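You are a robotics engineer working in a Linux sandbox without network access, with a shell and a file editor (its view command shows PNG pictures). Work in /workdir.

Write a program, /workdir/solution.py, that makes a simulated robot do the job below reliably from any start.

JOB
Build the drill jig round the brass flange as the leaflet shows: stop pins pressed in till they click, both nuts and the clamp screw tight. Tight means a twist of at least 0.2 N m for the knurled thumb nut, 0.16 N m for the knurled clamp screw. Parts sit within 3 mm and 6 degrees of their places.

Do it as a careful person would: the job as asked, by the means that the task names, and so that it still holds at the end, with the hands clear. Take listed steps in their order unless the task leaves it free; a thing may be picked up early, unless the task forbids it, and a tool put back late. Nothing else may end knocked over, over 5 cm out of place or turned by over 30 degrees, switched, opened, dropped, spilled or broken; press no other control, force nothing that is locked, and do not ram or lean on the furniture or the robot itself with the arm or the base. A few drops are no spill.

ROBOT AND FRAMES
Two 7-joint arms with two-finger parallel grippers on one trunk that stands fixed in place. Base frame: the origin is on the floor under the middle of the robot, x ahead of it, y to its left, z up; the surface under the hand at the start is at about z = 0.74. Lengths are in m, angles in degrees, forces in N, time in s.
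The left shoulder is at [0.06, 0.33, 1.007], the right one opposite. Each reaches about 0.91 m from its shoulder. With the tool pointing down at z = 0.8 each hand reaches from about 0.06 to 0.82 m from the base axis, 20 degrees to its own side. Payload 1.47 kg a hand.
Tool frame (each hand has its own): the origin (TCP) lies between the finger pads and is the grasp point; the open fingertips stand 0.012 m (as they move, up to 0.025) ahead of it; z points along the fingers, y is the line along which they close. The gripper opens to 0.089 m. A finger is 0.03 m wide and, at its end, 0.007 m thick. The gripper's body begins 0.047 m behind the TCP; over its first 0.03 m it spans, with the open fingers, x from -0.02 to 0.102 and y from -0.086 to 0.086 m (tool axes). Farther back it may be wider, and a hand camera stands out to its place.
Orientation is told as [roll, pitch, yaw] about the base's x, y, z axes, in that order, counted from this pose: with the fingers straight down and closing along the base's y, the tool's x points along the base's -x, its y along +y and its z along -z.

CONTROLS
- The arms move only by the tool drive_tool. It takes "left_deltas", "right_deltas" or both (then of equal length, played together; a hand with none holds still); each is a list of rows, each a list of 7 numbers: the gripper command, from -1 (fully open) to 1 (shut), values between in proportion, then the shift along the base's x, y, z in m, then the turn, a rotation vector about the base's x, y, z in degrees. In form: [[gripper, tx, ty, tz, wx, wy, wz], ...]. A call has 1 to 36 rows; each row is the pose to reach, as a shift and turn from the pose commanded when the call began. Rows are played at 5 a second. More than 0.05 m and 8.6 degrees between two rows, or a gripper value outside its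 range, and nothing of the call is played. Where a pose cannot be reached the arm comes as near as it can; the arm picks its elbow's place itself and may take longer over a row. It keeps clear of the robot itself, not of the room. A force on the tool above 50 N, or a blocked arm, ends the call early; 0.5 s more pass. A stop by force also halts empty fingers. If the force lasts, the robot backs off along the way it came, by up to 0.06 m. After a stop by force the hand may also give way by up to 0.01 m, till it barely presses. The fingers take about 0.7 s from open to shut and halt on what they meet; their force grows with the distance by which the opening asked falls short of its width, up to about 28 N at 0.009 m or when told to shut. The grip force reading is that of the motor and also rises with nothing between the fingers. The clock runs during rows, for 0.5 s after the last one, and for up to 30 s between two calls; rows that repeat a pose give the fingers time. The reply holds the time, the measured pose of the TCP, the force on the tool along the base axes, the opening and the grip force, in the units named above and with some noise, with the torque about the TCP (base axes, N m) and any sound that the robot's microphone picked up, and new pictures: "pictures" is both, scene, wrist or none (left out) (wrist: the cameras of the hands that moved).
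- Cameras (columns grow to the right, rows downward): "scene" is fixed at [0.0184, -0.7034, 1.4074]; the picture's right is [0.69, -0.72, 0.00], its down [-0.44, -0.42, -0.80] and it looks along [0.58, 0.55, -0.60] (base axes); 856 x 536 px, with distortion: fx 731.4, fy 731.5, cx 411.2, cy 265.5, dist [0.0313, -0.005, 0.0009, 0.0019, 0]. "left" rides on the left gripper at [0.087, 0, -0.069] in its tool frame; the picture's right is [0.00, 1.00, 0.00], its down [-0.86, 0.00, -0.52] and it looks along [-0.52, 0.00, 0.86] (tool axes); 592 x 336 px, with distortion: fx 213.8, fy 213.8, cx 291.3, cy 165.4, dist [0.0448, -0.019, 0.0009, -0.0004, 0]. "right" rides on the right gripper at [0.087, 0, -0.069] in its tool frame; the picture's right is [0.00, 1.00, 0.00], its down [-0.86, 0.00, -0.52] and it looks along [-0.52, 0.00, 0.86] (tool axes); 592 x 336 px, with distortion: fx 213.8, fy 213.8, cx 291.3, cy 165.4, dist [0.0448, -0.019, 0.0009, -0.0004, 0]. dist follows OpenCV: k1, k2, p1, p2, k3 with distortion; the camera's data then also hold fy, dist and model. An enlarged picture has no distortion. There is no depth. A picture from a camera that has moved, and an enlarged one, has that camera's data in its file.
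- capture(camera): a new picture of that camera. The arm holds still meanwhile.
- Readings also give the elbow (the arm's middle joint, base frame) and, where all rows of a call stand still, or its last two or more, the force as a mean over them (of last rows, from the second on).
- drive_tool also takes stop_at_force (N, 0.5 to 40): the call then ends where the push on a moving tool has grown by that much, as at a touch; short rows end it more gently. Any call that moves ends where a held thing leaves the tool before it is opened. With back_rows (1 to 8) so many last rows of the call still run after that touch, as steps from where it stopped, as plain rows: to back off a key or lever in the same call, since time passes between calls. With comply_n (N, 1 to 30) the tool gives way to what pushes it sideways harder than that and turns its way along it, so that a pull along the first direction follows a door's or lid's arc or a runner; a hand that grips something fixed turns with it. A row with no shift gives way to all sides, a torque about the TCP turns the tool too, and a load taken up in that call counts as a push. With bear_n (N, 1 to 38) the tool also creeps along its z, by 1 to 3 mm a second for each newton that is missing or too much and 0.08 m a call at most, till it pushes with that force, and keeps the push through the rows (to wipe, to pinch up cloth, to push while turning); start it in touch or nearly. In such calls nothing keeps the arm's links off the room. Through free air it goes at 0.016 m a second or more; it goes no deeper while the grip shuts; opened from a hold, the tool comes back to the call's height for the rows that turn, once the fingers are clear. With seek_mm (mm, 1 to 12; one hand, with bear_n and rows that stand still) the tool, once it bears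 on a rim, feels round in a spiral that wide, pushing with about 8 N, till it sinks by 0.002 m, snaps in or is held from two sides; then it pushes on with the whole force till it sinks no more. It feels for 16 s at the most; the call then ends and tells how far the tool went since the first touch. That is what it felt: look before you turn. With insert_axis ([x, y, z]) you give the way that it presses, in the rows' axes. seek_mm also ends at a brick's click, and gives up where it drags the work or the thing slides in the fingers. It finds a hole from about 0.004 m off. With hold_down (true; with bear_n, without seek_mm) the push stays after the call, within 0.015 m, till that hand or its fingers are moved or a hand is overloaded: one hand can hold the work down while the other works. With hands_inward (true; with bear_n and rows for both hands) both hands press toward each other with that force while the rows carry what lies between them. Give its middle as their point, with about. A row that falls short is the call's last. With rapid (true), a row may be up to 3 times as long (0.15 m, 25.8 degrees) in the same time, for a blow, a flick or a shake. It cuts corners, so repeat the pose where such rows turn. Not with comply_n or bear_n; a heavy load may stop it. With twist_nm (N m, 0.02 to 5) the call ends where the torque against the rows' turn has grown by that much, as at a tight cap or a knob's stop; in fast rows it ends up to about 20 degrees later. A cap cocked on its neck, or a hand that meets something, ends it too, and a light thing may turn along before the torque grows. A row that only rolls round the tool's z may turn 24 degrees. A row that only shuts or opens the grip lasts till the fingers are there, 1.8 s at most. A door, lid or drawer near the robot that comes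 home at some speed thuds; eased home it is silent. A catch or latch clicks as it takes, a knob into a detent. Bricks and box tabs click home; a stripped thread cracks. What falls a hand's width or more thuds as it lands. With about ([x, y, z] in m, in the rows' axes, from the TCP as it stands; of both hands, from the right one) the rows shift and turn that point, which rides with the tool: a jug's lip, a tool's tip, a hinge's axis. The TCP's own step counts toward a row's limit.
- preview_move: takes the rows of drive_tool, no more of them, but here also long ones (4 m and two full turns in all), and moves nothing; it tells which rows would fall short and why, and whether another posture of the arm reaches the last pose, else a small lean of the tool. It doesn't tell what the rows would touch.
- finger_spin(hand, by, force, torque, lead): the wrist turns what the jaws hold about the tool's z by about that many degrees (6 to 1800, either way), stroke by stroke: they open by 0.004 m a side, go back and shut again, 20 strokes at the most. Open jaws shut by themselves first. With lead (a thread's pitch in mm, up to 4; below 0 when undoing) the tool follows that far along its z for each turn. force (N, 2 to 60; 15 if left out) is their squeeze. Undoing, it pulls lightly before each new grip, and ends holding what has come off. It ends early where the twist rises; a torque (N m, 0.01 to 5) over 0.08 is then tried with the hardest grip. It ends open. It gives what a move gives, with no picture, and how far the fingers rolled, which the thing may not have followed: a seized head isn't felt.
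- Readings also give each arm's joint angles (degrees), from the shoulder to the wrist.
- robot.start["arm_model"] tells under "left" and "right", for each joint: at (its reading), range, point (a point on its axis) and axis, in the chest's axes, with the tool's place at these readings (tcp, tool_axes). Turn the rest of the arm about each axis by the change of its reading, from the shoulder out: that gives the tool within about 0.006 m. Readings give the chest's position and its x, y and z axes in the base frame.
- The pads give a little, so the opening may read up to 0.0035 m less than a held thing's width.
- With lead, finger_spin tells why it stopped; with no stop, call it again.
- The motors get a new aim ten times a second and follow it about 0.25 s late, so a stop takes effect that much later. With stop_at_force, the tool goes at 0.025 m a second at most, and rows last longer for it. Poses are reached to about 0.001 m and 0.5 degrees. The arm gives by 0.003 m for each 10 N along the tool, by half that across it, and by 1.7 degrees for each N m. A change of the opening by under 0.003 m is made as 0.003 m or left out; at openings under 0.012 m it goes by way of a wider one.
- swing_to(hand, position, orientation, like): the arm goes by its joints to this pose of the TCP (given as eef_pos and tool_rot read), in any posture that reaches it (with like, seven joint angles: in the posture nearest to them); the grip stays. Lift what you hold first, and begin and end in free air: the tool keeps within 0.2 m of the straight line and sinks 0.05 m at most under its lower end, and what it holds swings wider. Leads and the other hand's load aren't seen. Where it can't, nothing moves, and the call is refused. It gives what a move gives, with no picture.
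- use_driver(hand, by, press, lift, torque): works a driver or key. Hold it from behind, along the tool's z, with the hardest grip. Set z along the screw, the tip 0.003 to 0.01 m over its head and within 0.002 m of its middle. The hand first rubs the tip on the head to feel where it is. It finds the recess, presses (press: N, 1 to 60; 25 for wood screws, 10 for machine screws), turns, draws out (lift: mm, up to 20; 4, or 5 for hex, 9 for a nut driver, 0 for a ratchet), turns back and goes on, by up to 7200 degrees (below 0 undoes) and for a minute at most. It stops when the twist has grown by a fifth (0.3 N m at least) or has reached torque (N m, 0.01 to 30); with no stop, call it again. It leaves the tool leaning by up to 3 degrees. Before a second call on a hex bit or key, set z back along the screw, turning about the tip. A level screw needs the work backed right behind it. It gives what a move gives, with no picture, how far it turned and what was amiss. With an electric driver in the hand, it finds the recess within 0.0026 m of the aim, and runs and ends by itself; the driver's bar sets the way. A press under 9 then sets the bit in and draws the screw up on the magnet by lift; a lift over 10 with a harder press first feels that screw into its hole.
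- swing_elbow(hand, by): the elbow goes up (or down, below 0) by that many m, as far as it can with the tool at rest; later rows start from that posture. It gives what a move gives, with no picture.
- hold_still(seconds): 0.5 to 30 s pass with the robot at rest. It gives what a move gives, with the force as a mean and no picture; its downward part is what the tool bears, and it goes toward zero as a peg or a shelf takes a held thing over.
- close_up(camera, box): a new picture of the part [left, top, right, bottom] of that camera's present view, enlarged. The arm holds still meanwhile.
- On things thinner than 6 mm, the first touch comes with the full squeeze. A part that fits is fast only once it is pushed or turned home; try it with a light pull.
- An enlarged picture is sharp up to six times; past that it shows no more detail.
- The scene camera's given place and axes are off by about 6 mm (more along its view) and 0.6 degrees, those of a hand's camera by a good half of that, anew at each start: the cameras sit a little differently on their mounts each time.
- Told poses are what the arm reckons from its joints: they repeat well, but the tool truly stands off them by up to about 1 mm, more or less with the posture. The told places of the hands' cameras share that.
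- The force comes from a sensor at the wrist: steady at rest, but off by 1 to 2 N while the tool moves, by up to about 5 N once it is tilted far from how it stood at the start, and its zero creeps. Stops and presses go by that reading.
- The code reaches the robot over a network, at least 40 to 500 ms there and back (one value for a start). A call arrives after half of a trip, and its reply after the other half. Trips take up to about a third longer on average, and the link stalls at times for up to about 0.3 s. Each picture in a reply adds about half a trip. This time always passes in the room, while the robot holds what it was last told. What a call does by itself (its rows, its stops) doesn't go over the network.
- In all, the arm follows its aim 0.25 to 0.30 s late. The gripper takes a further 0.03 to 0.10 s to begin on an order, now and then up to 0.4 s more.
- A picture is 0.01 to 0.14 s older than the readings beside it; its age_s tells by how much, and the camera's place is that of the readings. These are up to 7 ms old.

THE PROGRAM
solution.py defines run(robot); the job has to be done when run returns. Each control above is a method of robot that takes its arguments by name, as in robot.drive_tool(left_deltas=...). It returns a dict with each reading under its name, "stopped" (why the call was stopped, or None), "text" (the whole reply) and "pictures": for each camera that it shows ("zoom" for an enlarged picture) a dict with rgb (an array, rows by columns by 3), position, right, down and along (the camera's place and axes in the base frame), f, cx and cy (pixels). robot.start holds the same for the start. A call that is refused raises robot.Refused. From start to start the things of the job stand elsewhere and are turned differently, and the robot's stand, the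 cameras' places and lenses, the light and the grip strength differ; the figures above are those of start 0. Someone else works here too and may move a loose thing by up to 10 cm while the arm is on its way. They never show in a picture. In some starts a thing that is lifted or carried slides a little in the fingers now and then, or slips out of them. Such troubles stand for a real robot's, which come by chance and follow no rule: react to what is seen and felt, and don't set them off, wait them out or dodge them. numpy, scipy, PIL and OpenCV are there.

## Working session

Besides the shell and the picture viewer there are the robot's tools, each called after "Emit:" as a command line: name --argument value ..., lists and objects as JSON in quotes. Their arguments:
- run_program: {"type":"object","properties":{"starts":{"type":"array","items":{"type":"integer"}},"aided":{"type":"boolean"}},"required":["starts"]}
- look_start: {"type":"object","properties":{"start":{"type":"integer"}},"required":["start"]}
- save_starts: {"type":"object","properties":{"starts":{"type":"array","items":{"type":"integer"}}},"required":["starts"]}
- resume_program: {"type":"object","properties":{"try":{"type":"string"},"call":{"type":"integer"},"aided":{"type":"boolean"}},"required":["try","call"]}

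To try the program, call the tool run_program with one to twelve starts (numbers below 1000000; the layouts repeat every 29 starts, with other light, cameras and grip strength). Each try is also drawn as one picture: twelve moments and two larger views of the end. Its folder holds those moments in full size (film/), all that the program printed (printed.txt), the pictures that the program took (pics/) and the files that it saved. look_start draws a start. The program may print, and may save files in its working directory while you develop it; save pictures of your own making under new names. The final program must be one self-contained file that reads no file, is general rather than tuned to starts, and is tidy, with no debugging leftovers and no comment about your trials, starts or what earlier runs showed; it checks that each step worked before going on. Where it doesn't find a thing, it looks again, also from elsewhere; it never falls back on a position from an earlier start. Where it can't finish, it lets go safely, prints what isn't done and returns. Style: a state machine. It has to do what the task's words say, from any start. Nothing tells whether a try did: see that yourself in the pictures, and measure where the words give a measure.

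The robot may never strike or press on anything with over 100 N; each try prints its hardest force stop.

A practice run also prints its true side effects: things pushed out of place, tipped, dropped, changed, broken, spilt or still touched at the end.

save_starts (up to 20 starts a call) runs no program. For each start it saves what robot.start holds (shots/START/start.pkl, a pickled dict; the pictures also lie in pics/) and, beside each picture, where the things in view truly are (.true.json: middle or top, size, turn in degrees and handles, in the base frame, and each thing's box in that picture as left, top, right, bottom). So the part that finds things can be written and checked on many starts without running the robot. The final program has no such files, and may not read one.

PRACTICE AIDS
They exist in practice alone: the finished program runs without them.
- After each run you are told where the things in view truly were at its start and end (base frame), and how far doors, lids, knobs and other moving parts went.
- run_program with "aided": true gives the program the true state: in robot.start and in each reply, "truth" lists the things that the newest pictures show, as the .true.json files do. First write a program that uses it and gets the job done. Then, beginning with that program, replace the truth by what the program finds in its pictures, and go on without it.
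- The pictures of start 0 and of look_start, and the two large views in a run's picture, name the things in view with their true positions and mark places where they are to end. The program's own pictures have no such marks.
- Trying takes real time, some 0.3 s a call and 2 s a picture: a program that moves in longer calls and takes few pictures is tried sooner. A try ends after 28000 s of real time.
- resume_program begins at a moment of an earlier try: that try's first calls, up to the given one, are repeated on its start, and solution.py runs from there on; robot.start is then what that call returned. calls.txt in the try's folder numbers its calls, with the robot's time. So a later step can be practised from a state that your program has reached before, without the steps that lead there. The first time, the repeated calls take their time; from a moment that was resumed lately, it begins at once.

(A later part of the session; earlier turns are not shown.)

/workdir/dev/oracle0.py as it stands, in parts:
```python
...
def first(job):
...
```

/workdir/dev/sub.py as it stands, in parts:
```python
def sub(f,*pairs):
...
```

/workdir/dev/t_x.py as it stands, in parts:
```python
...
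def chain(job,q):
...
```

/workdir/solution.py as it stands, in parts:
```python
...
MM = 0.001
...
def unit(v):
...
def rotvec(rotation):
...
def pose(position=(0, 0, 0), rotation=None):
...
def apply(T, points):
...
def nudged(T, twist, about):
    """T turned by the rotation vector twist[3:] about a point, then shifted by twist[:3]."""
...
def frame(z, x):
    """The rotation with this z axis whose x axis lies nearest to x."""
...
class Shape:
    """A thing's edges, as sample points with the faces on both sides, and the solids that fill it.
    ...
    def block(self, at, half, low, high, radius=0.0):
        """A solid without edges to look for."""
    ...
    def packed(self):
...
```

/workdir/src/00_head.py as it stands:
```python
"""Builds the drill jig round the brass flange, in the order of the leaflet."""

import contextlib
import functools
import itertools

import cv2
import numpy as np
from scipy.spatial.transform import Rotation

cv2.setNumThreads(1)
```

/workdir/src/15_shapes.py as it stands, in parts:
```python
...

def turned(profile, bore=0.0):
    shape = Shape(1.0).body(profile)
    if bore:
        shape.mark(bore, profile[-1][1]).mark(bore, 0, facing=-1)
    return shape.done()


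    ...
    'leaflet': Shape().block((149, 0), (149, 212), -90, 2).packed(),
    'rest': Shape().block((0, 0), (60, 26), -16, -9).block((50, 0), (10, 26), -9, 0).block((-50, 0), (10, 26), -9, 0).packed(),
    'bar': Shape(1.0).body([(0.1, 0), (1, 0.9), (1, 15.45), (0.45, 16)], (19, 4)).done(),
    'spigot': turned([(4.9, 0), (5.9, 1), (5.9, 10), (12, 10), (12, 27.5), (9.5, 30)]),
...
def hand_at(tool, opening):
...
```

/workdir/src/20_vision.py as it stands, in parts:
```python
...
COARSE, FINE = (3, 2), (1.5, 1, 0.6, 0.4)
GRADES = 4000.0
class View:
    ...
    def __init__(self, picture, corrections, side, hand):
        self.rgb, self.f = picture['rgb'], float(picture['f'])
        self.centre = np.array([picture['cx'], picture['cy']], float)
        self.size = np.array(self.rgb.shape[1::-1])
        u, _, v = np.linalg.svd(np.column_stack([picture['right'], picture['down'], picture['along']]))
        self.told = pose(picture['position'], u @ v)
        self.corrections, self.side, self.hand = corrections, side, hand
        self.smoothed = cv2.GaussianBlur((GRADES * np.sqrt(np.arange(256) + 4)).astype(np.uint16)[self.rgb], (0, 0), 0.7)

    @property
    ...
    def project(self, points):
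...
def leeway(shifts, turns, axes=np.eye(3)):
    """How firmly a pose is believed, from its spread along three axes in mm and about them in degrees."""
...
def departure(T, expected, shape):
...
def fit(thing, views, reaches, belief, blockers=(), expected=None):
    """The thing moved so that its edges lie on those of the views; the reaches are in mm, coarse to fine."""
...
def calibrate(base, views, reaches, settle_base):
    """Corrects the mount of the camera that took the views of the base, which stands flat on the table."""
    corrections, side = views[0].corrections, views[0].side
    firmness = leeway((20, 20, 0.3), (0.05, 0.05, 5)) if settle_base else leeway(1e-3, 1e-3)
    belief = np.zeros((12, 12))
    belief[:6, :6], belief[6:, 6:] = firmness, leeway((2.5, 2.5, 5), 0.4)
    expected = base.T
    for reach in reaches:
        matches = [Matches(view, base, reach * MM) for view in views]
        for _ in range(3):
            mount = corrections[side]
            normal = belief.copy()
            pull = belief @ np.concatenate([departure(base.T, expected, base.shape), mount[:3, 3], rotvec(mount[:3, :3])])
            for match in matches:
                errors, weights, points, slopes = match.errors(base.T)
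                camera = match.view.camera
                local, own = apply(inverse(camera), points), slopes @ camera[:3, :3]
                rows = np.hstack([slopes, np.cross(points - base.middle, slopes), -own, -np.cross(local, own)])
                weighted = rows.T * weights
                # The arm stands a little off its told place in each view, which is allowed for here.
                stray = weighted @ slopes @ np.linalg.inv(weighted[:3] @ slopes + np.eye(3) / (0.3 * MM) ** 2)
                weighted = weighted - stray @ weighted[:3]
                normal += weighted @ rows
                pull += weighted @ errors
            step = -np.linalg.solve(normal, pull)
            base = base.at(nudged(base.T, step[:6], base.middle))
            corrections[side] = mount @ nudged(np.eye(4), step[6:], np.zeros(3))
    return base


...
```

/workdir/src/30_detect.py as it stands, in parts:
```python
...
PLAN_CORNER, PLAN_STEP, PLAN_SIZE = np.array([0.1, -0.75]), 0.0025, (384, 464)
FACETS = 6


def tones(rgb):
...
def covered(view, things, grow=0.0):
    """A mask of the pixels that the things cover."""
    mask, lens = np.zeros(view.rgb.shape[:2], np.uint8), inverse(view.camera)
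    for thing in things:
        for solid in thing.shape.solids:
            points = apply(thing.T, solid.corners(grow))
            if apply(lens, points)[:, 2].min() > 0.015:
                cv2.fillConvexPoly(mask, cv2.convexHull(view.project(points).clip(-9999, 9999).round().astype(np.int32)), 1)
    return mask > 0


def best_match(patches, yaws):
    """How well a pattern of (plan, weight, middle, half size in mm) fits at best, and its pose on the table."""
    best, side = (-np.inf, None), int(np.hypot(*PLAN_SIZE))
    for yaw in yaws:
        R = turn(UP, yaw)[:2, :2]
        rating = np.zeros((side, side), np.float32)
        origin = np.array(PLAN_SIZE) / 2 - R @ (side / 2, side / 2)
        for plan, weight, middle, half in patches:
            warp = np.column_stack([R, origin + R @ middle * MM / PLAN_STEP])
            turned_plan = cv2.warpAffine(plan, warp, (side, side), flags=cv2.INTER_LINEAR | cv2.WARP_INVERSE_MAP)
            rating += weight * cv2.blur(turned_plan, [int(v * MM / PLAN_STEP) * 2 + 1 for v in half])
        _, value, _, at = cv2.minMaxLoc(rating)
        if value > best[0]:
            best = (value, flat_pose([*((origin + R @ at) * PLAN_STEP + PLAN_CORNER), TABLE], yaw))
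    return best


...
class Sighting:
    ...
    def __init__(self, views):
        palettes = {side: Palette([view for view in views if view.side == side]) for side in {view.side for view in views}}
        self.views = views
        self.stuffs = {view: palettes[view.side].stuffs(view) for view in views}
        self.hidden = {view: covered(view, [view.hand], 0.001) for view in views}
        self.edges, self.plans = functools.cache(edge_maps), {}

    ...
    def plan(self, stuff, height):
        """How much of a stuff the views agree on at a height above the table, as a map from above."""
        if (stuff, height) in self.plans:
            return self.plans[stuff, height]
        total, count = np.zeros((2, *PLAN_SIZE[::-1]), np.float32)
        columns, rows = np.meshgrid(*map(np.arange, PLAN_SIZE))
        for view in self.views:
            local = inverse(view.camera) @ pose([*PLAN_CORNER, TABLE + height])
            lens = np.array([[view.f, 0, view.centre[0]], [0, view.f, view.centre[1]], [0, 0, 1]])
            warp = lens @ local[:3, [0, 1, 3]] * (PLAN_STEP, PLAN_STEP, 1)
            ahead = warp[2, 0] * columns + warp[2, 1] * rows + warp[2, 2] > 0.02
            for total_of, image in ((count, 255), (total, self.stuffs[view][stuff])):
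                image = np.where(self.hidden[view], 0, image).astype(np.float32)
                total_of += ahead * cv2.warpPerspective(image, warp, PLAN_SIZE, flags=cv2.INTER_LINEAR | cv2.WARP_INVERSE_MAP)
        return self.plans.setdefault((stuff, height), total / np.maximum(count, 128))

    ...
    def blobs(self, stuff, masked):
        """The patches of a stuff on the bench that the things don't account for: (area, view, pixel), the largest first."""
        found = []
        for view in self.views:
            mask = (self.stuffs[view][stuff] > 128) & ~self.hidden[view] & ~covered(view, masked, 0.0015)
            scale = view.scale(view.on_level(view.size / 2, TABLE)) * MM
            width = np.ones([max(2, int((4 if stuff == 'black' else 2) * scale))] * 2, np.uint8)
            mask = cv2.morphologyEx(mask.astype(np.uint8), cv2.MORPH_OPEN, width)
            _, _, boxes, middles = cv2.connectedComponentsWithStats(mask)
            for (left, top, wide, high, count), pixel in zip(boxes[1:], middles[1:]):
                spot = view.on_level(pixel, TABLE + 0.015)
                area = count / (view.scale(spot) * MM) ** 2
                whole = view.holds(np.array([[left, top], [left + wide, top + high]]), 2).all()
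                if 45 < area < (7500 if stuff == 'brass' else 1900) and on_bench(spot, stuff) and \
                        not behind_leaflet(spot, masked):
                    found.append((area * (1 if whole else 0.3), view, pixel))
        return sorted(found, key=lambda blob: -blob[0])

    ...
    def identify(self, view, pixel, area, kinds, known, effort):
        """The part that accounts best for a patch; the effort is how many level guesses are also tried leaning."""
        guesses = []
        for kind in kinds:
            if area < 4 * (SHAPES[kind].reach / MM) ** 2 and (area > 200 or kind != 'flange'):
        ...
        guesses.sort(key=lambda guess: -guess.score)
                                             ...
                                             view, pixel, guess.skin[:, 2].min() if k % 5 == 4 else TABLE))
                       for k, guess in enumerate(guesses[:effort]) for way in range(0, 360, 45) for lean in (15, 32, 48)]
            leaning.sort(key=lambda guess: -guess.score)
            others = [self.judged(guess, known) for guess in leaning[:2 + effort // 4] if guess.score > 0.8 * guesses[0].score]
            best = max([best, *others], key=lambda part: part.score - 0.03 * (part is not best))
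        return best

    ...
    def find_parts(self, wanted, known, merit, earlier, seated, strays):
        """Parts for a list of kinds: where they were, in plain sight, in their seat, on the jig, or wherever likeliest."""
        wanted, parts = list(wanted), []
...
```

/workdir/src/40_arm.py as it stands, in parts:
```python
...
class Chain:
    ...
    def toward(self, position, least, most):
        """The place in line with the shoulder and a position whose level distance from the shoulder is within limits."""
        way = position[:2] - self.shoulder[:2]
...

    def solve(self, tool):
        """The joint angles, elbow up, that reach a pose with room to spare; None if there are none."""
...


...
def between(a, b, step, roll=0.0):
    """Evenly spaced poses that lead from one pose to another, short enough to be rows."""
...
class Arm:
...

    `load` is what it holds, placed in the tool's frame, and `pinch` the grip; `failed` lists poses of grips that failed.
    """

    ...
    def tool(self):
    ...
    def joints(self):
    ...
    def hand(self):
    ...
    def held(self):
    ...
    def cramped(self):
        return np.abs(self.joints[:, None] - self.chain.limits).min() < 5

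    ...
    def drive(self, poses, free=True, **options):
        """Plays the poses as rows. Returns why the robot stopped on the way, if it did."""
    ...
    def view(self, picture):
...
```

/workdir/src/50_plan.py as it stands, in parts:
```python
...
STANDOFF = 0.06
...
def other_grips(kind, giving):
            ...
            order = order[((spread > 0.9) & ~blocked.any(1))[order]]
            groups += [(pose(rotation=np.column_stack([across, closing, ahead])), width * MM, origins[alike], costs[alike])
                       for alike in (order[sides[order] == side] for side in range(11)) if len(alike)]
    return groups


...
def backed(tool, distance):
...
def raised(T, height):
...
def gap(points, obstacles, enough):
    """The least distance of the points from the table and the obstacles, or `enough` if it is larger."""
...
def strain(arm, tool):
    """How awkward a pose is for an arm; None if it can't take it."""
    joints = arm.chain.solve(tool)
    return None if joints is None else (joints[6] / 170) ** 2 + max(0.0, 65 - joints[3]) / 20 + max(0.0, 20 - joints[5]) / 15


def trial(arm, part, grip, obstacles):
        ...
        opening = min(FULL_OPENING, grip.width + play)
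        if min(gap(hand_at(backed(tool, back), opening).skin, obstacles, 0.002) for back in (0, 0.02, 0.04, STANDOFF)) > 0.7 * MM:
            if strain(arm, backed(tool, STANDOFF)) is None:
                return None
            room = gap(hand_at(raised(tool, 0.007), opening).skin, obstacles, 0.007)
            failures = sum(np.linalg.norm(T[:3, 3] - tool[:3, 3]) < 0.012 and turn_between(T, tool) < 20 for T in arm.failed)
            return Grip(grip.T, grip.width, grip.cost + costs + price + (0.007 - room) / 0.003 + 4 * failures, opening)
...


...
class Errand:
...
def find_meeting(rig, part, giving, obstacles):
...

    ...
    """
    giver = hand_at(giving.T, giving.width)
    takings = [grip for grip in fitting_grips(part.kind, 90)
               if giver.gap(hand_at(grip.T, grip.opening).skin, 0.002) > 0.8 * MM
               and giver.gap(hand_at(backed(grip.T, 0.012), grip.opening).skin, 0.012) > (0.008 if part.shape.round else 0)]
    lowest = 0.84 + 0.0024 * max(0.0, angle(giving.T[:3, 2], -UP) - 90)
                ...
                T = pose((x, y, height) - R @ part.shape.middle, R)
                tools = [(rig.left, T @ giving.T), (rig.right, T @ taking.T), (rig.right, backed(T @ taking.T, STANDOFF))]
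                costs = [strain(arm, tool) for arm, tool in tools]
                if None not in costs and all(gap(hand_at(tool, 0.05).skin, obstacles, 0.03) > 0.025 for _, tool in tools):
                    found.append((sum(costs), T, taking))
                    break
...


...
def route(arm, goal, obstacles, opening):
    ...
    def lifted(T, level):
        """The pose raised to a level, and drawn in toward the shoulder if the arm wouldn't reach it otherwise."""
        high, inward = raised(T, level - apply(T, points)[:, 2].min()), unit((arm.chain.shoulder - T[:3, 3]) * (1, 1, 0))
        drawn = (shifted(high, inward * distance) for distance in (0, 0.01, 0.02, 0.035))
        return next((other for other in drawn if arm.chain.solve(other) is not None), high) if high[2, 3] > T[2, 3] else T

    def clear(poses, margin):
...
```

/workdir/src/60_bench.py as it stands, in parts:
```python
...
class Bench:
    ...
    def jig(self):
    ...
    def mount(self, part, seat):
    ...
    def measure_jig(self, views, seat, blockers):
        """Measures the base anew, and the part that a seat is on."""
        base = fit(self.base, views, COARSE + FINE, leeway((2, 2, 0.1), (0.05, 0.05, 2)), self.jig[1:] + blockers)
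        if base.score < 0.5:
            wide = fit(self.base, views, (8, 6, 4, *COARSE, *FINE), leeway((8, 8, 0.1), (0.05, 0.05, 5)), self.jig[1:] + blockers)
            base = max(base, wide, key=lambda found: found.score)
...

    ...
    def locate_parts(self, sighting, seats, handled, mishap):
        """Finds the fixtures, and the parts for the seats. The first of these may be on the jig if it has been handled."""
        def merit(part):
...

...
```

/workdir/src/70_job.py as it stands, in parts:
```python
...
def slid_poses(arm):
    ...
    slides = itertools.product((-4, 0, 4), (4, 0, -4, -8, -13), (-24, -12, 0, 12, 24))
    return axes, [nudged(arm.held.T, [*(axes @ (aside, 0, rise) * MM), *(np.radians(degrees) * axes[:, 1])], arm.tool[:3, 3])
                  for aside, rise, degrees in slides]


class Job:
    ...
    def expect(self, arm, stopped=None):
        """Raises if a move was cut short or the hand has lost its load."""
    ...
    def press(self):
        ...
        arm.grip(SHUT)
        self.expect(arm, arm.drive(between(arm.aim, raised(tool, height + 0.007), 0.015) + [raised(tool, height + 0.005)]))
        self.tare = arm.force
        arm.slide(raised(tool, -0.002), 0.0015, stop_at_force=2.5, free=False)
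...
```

```bash
cd /workdir/dev && python - <<'E'
from sub import sub
sub('src/00_head.py',('''"""Builds the drill jig round the brass flange, in the order of the leaflet."""''','''"""Builds the drill jig round the brass flange, in the order of the leaflet.

Things are found by their colours in the pictures of the hand cameras, and measured by fitting the edges of their
models. The right hand fits every part from above. A part that it cannot take that way is first handed to it by the
left hand, set down elsewhere or drawn clear. The usual run of the states is:

    prepare -> survey -> calibrate -> take_stock -> choose
    choose -> fetch -> (hand_over) -> bring -> insert -> (start_thread -> tighten) -> check -> accept -> choose
    fetch -> set_down or drag -> choose          check -> press or tighten -> check          choose -> finish

Trouble in any state leads by way of recover to a new survey, and to the end if it comes too often.
"""'''))
sub('src/15_shapes.py',
("""    'rest': Shape().block((0, 0), (60, 26), -16, -9).block((50, 0), (10, 26), -9, 0).block((-50, 0), (10, 26), -9, 0).packed(),
""","""    'rest': rest_shape(),
"""),
('''def turned(profile''','''def rest_shape():
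    """The wooden cradle under the bush plate, in the plate's frame."""
    shape = Shape().block((0, 0), (60, 26), -16, -9)
    return shape.block((50, 0), (10, 26), -9, 0).block((-50, 0), (10, 26), -9, 0).packed()


def turned(profile'''))
sub('src/20_vision.py',
("""        self.smoothed = cv2.GaussianBlur((GRADES * np.sqrt(np.arange(256) + 4)).astype(np.uint16)[self.rgb], (0, 0), 0.7)
""","""        roots = (GRADES * np.sqrt(np.arange(256) + 4)).astype(np.uint16)
        self.smoothed = cv2.GaussianBlur(roots[self.rgb], (0, 0), 0.7)
"""),
("""            pull = belief @ np.concatenate([departure(base.T, expected, base.shape), mount[:3, 3], rotvec(mount[:3, :3])])
""","""            pull = belief @ np.hstack([departure(base.T, expected, base.shape), mount[:3, 3], rotvec(mount[:3, :3])])
"""))
sub('src/30_detect.py',
("""                cv2.fillConvexPoly(mask, cv2.convexHull(view.project(points).clip(-9999, 9999).round().astype(np.int32)), 1)
""","""                pixels = view.project(points).clip(-9999, 9999).round().astype(np.int32)
                cv2.fillConvexPoly(mask, cv2.convexHull(pixels), 1)
"""),
("for side in {view.side for view in views}}","for side in ('left', 'right')}"),
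("""                total_of += ahead * cv2.warpPerspective(image, warp, PLAN_SIZE, flags=cv2.INTER_LINEAR | cv2.WARP_INVERSE_MAP)
""","""                total_of += ahead * cv2.warpPerspective(image, warp, PLAN_SIZE, flags=LOOK_UP)
"""),
("flags=cv2.INTER_LINEAR | cv2.WARP_INVERSE_MAP","flags=LOOK_UP"),
("FACETS = 6\n","FACETS = 6\nLOOK_UP = cv2.INTER_LINEAR | cv2.WARP_INVERSE_MAP\n"),
("The patches of a stuff on the bench that the things don't account for: (area, view, pixel), the largest first.","The patches of a stuff that the things don't account for: (area, view, pixel), the largest first."),
("""for k, guess in enumerate(guesses[:effort]) for way in range(0, 360, 45) for lean in (15, 32, 48)]""","""for k, guess in enumerate(guesses[:effort])
                       for way in range(0, 360, 45) for lean in (15, 32, 48)]"""),
("""for guess in leaning[:2 + effort // 4] if guess.score > 0.8 * guesses[0].score]""","""for guess in leaning[:2 + effort // 4]
                      if guess.score > 0.8 * guesses[0].score]"""),
("Parts for a list of kinds: where they were, in plain sight, in their seat, on the jig, or wherever likeliest.","Parts for a list of kinds: where they were, in plain sight, on the jig, or wherever likeliest."))
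sub('src/40_arm.py',
("The place in line with the shoulder and a position whose level distance from the shoulder is within limits.","A position seen from above, moved along the line from the shoulder till its distance is within limits."),
("""                return joints if easy and (np.abs(joints - self.limits.mean(1)) < np.ptp(self.limits, 1) / 2 - 8).all() \\
                    else None
""","""                return joints if easy and self.spare(joints) > 8 else None
"""),
("""    def solve(self, tool):""","""    def spare(self, joints):
        return np.minimum(joints - self.limits[:, 0], self.limits[:, 1] - joints).min()

    def solve(self, tool):"""),
("np.abs(self.joints[:, None] - self.chain.limits).min() < 5","self.chain.spare(self.joints) < 5"),
("`load` is what it holds, placed in the tool's frame, and `pinch` the grip; `failed` lists poses of grips that failed.","`load` is what it holds, placed in the tool's frame, and `pinch` the grip; `failed` lists the poses of failed grips."))
sub('src/50_plan.py',
("""            groups += [(pose(rotation=np.column_stack([across, closing, ahead])), width * MM, origins[alike], costs[alike])
""","""            T = pose(rotation=np.column_stack([across, closing, ahead]))
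            groups += [(T, width * MM, origins[alike], costs[alike])
"""),
("""    return None if joints is None else (joints[6] / 170) ** 2""","""    if joints is None:
        return None
    return (joints[6] / 170) ** 2"""),
("""        if min(gap(hand_at(backed(tool, back), opening).skin, obstacles, 0.002) for back in (0, 0.02, 0.04, STANDOFF)) > 0.7 * MM:
""","""        hands = (hand_at(backed(tool, back), opening) for back in (0, 0.02, 0.04, STANDOFF))
        if all(gap(hand.skin, obstacles, 0.002) > 0.7 * MM for hand in hands):
"""),
("""sum(np.linalg.norm(T[:3, 3] - tool[:3, 3]) < 0.012 and""","""sum(np.linalg.norm((T - tool)[:3, 3]) < 0.012 and"""),
("""    giver = hand_at(giving.T, giving.width)
""","""    giver, margin = hand_at(giving.T, giving.width), 0.008 if part.shape.round else 0
"""),
("> (0.008 if part.shape.round else 0)]","> margin]"),
("""                tools = [(rig.left, T @ giving.T), (rig.right, T @ taking.T), (rig.right, backed(T @ taking.T, STANDOFF))]
                costs = [strain(arm, tool) for arm, tool in tools]
                if None not in costs and all(gap(hand_at(tool, 0.05).skin, obstacles, 0.03) > 0.025 for _, tool in tools):
""","""                tools = [T @ giving.T, T @ taking.T, backed(T @ taking.T, STANDOFF)]
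                costs = [strain(arm, tool) for arm, tool in zip((rig.left, rig.right, rig.right), tools)]
                if None not in costs and all(gap(hand_at(tool, 0.05).skin, obstacles, 0.03) > 0.025 for tool in tools):
"""),
("""        high, inward = raised(T, level - apply(T, points)[:, 2].min()), unit((arm.chain.shoulder - T[:3, 3]) * (1, 1, 0))
""","""        high = raised(T, level - apply(T, points)[:, 2].min())
        if high[2, 3] <= T[2, 3]:
            return T
        inward = unit((arm.chain.shoulder - T[:3, 3]) * (1, 1, 0))
"""),
(", high) if high[2, 3] > T[2, 3] else T",", high)"))
sub('src/60_bench.py',
("""        base = fit(self.base, views, COARSE + FINE, leeway((2, 2, 0.1), (0.05, 0.05, 2)), self.jig[1:] + blockers)
""","""        on_top = self.jig[1:] + blockers
        base = fit(self.base, views, COARSE + FINE, leeway((2, 2, 0.1), (0.05, 0.05, 2)), on_top)
"""),
("(0.05, 0.05, 5)), self.jig[1:] + blockers)","(0.05, 0.05, 5)), on_top)"),
("The first of these may be on the jig if it has been handled.","The first may be on the jig if it has been handled."))
sub('src/70_job.py',
("""    return axes, [nudged(arm.held.T, [*(axes @ (aside, 0, rise) * MM), *(np.radians(degrees) * axes[:, 1])], arm.tool[:3, 3])
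                  for aside, rise, degrees in slides]
""","""    twists = [[*(axes @ (aside, 0, rise) * MM), *(np.radians(degrees) * axes[:, 1])] for aside, rise, degrees in slides]
    return axes, [nudged(arm.held.T, twist, arm.tool[:3, 3]) for twist in twists]
"""),
("""        self.expect(arm, arm.drive(between(arm.aim, raised(tool, height + 0.007), 0.015) + [raised(tool, height + 0.005)]))
""","""        above = raised(tool, height + 0.005)
        self.expect(arm, arm.drive(between(arm.aim, raised(above, 0.002), 0.015) + [above]))
"""))
E
python build.py; python t_x.py | head -3; python t_seq.py 1 20; cd ..; python -c "
import time;t=time.time()
import solution;print(time.time()-t)"; rm -rf __pycache__; cp solution.py tmp/solution_027.py; cp -r src tmp/src_027
```

```text
unused total_of in plan
attributes never read set()
2340 lines; over 120: 0 longest 120
['drag left tilt 48 [-22. -13.]', 'relay 11.1 w32', 'direct 0.0 w32']
nut 59 0 ['relay 6.9 w28', 'direct 0.9 w28']
nut 59 90 ['direct 0.8 w28']
1 pin:rR6 g2 11
20 bar:g4 | pin:rL7 g2 | scr:rR4 g2j-148 13
0.32103633880615234
```

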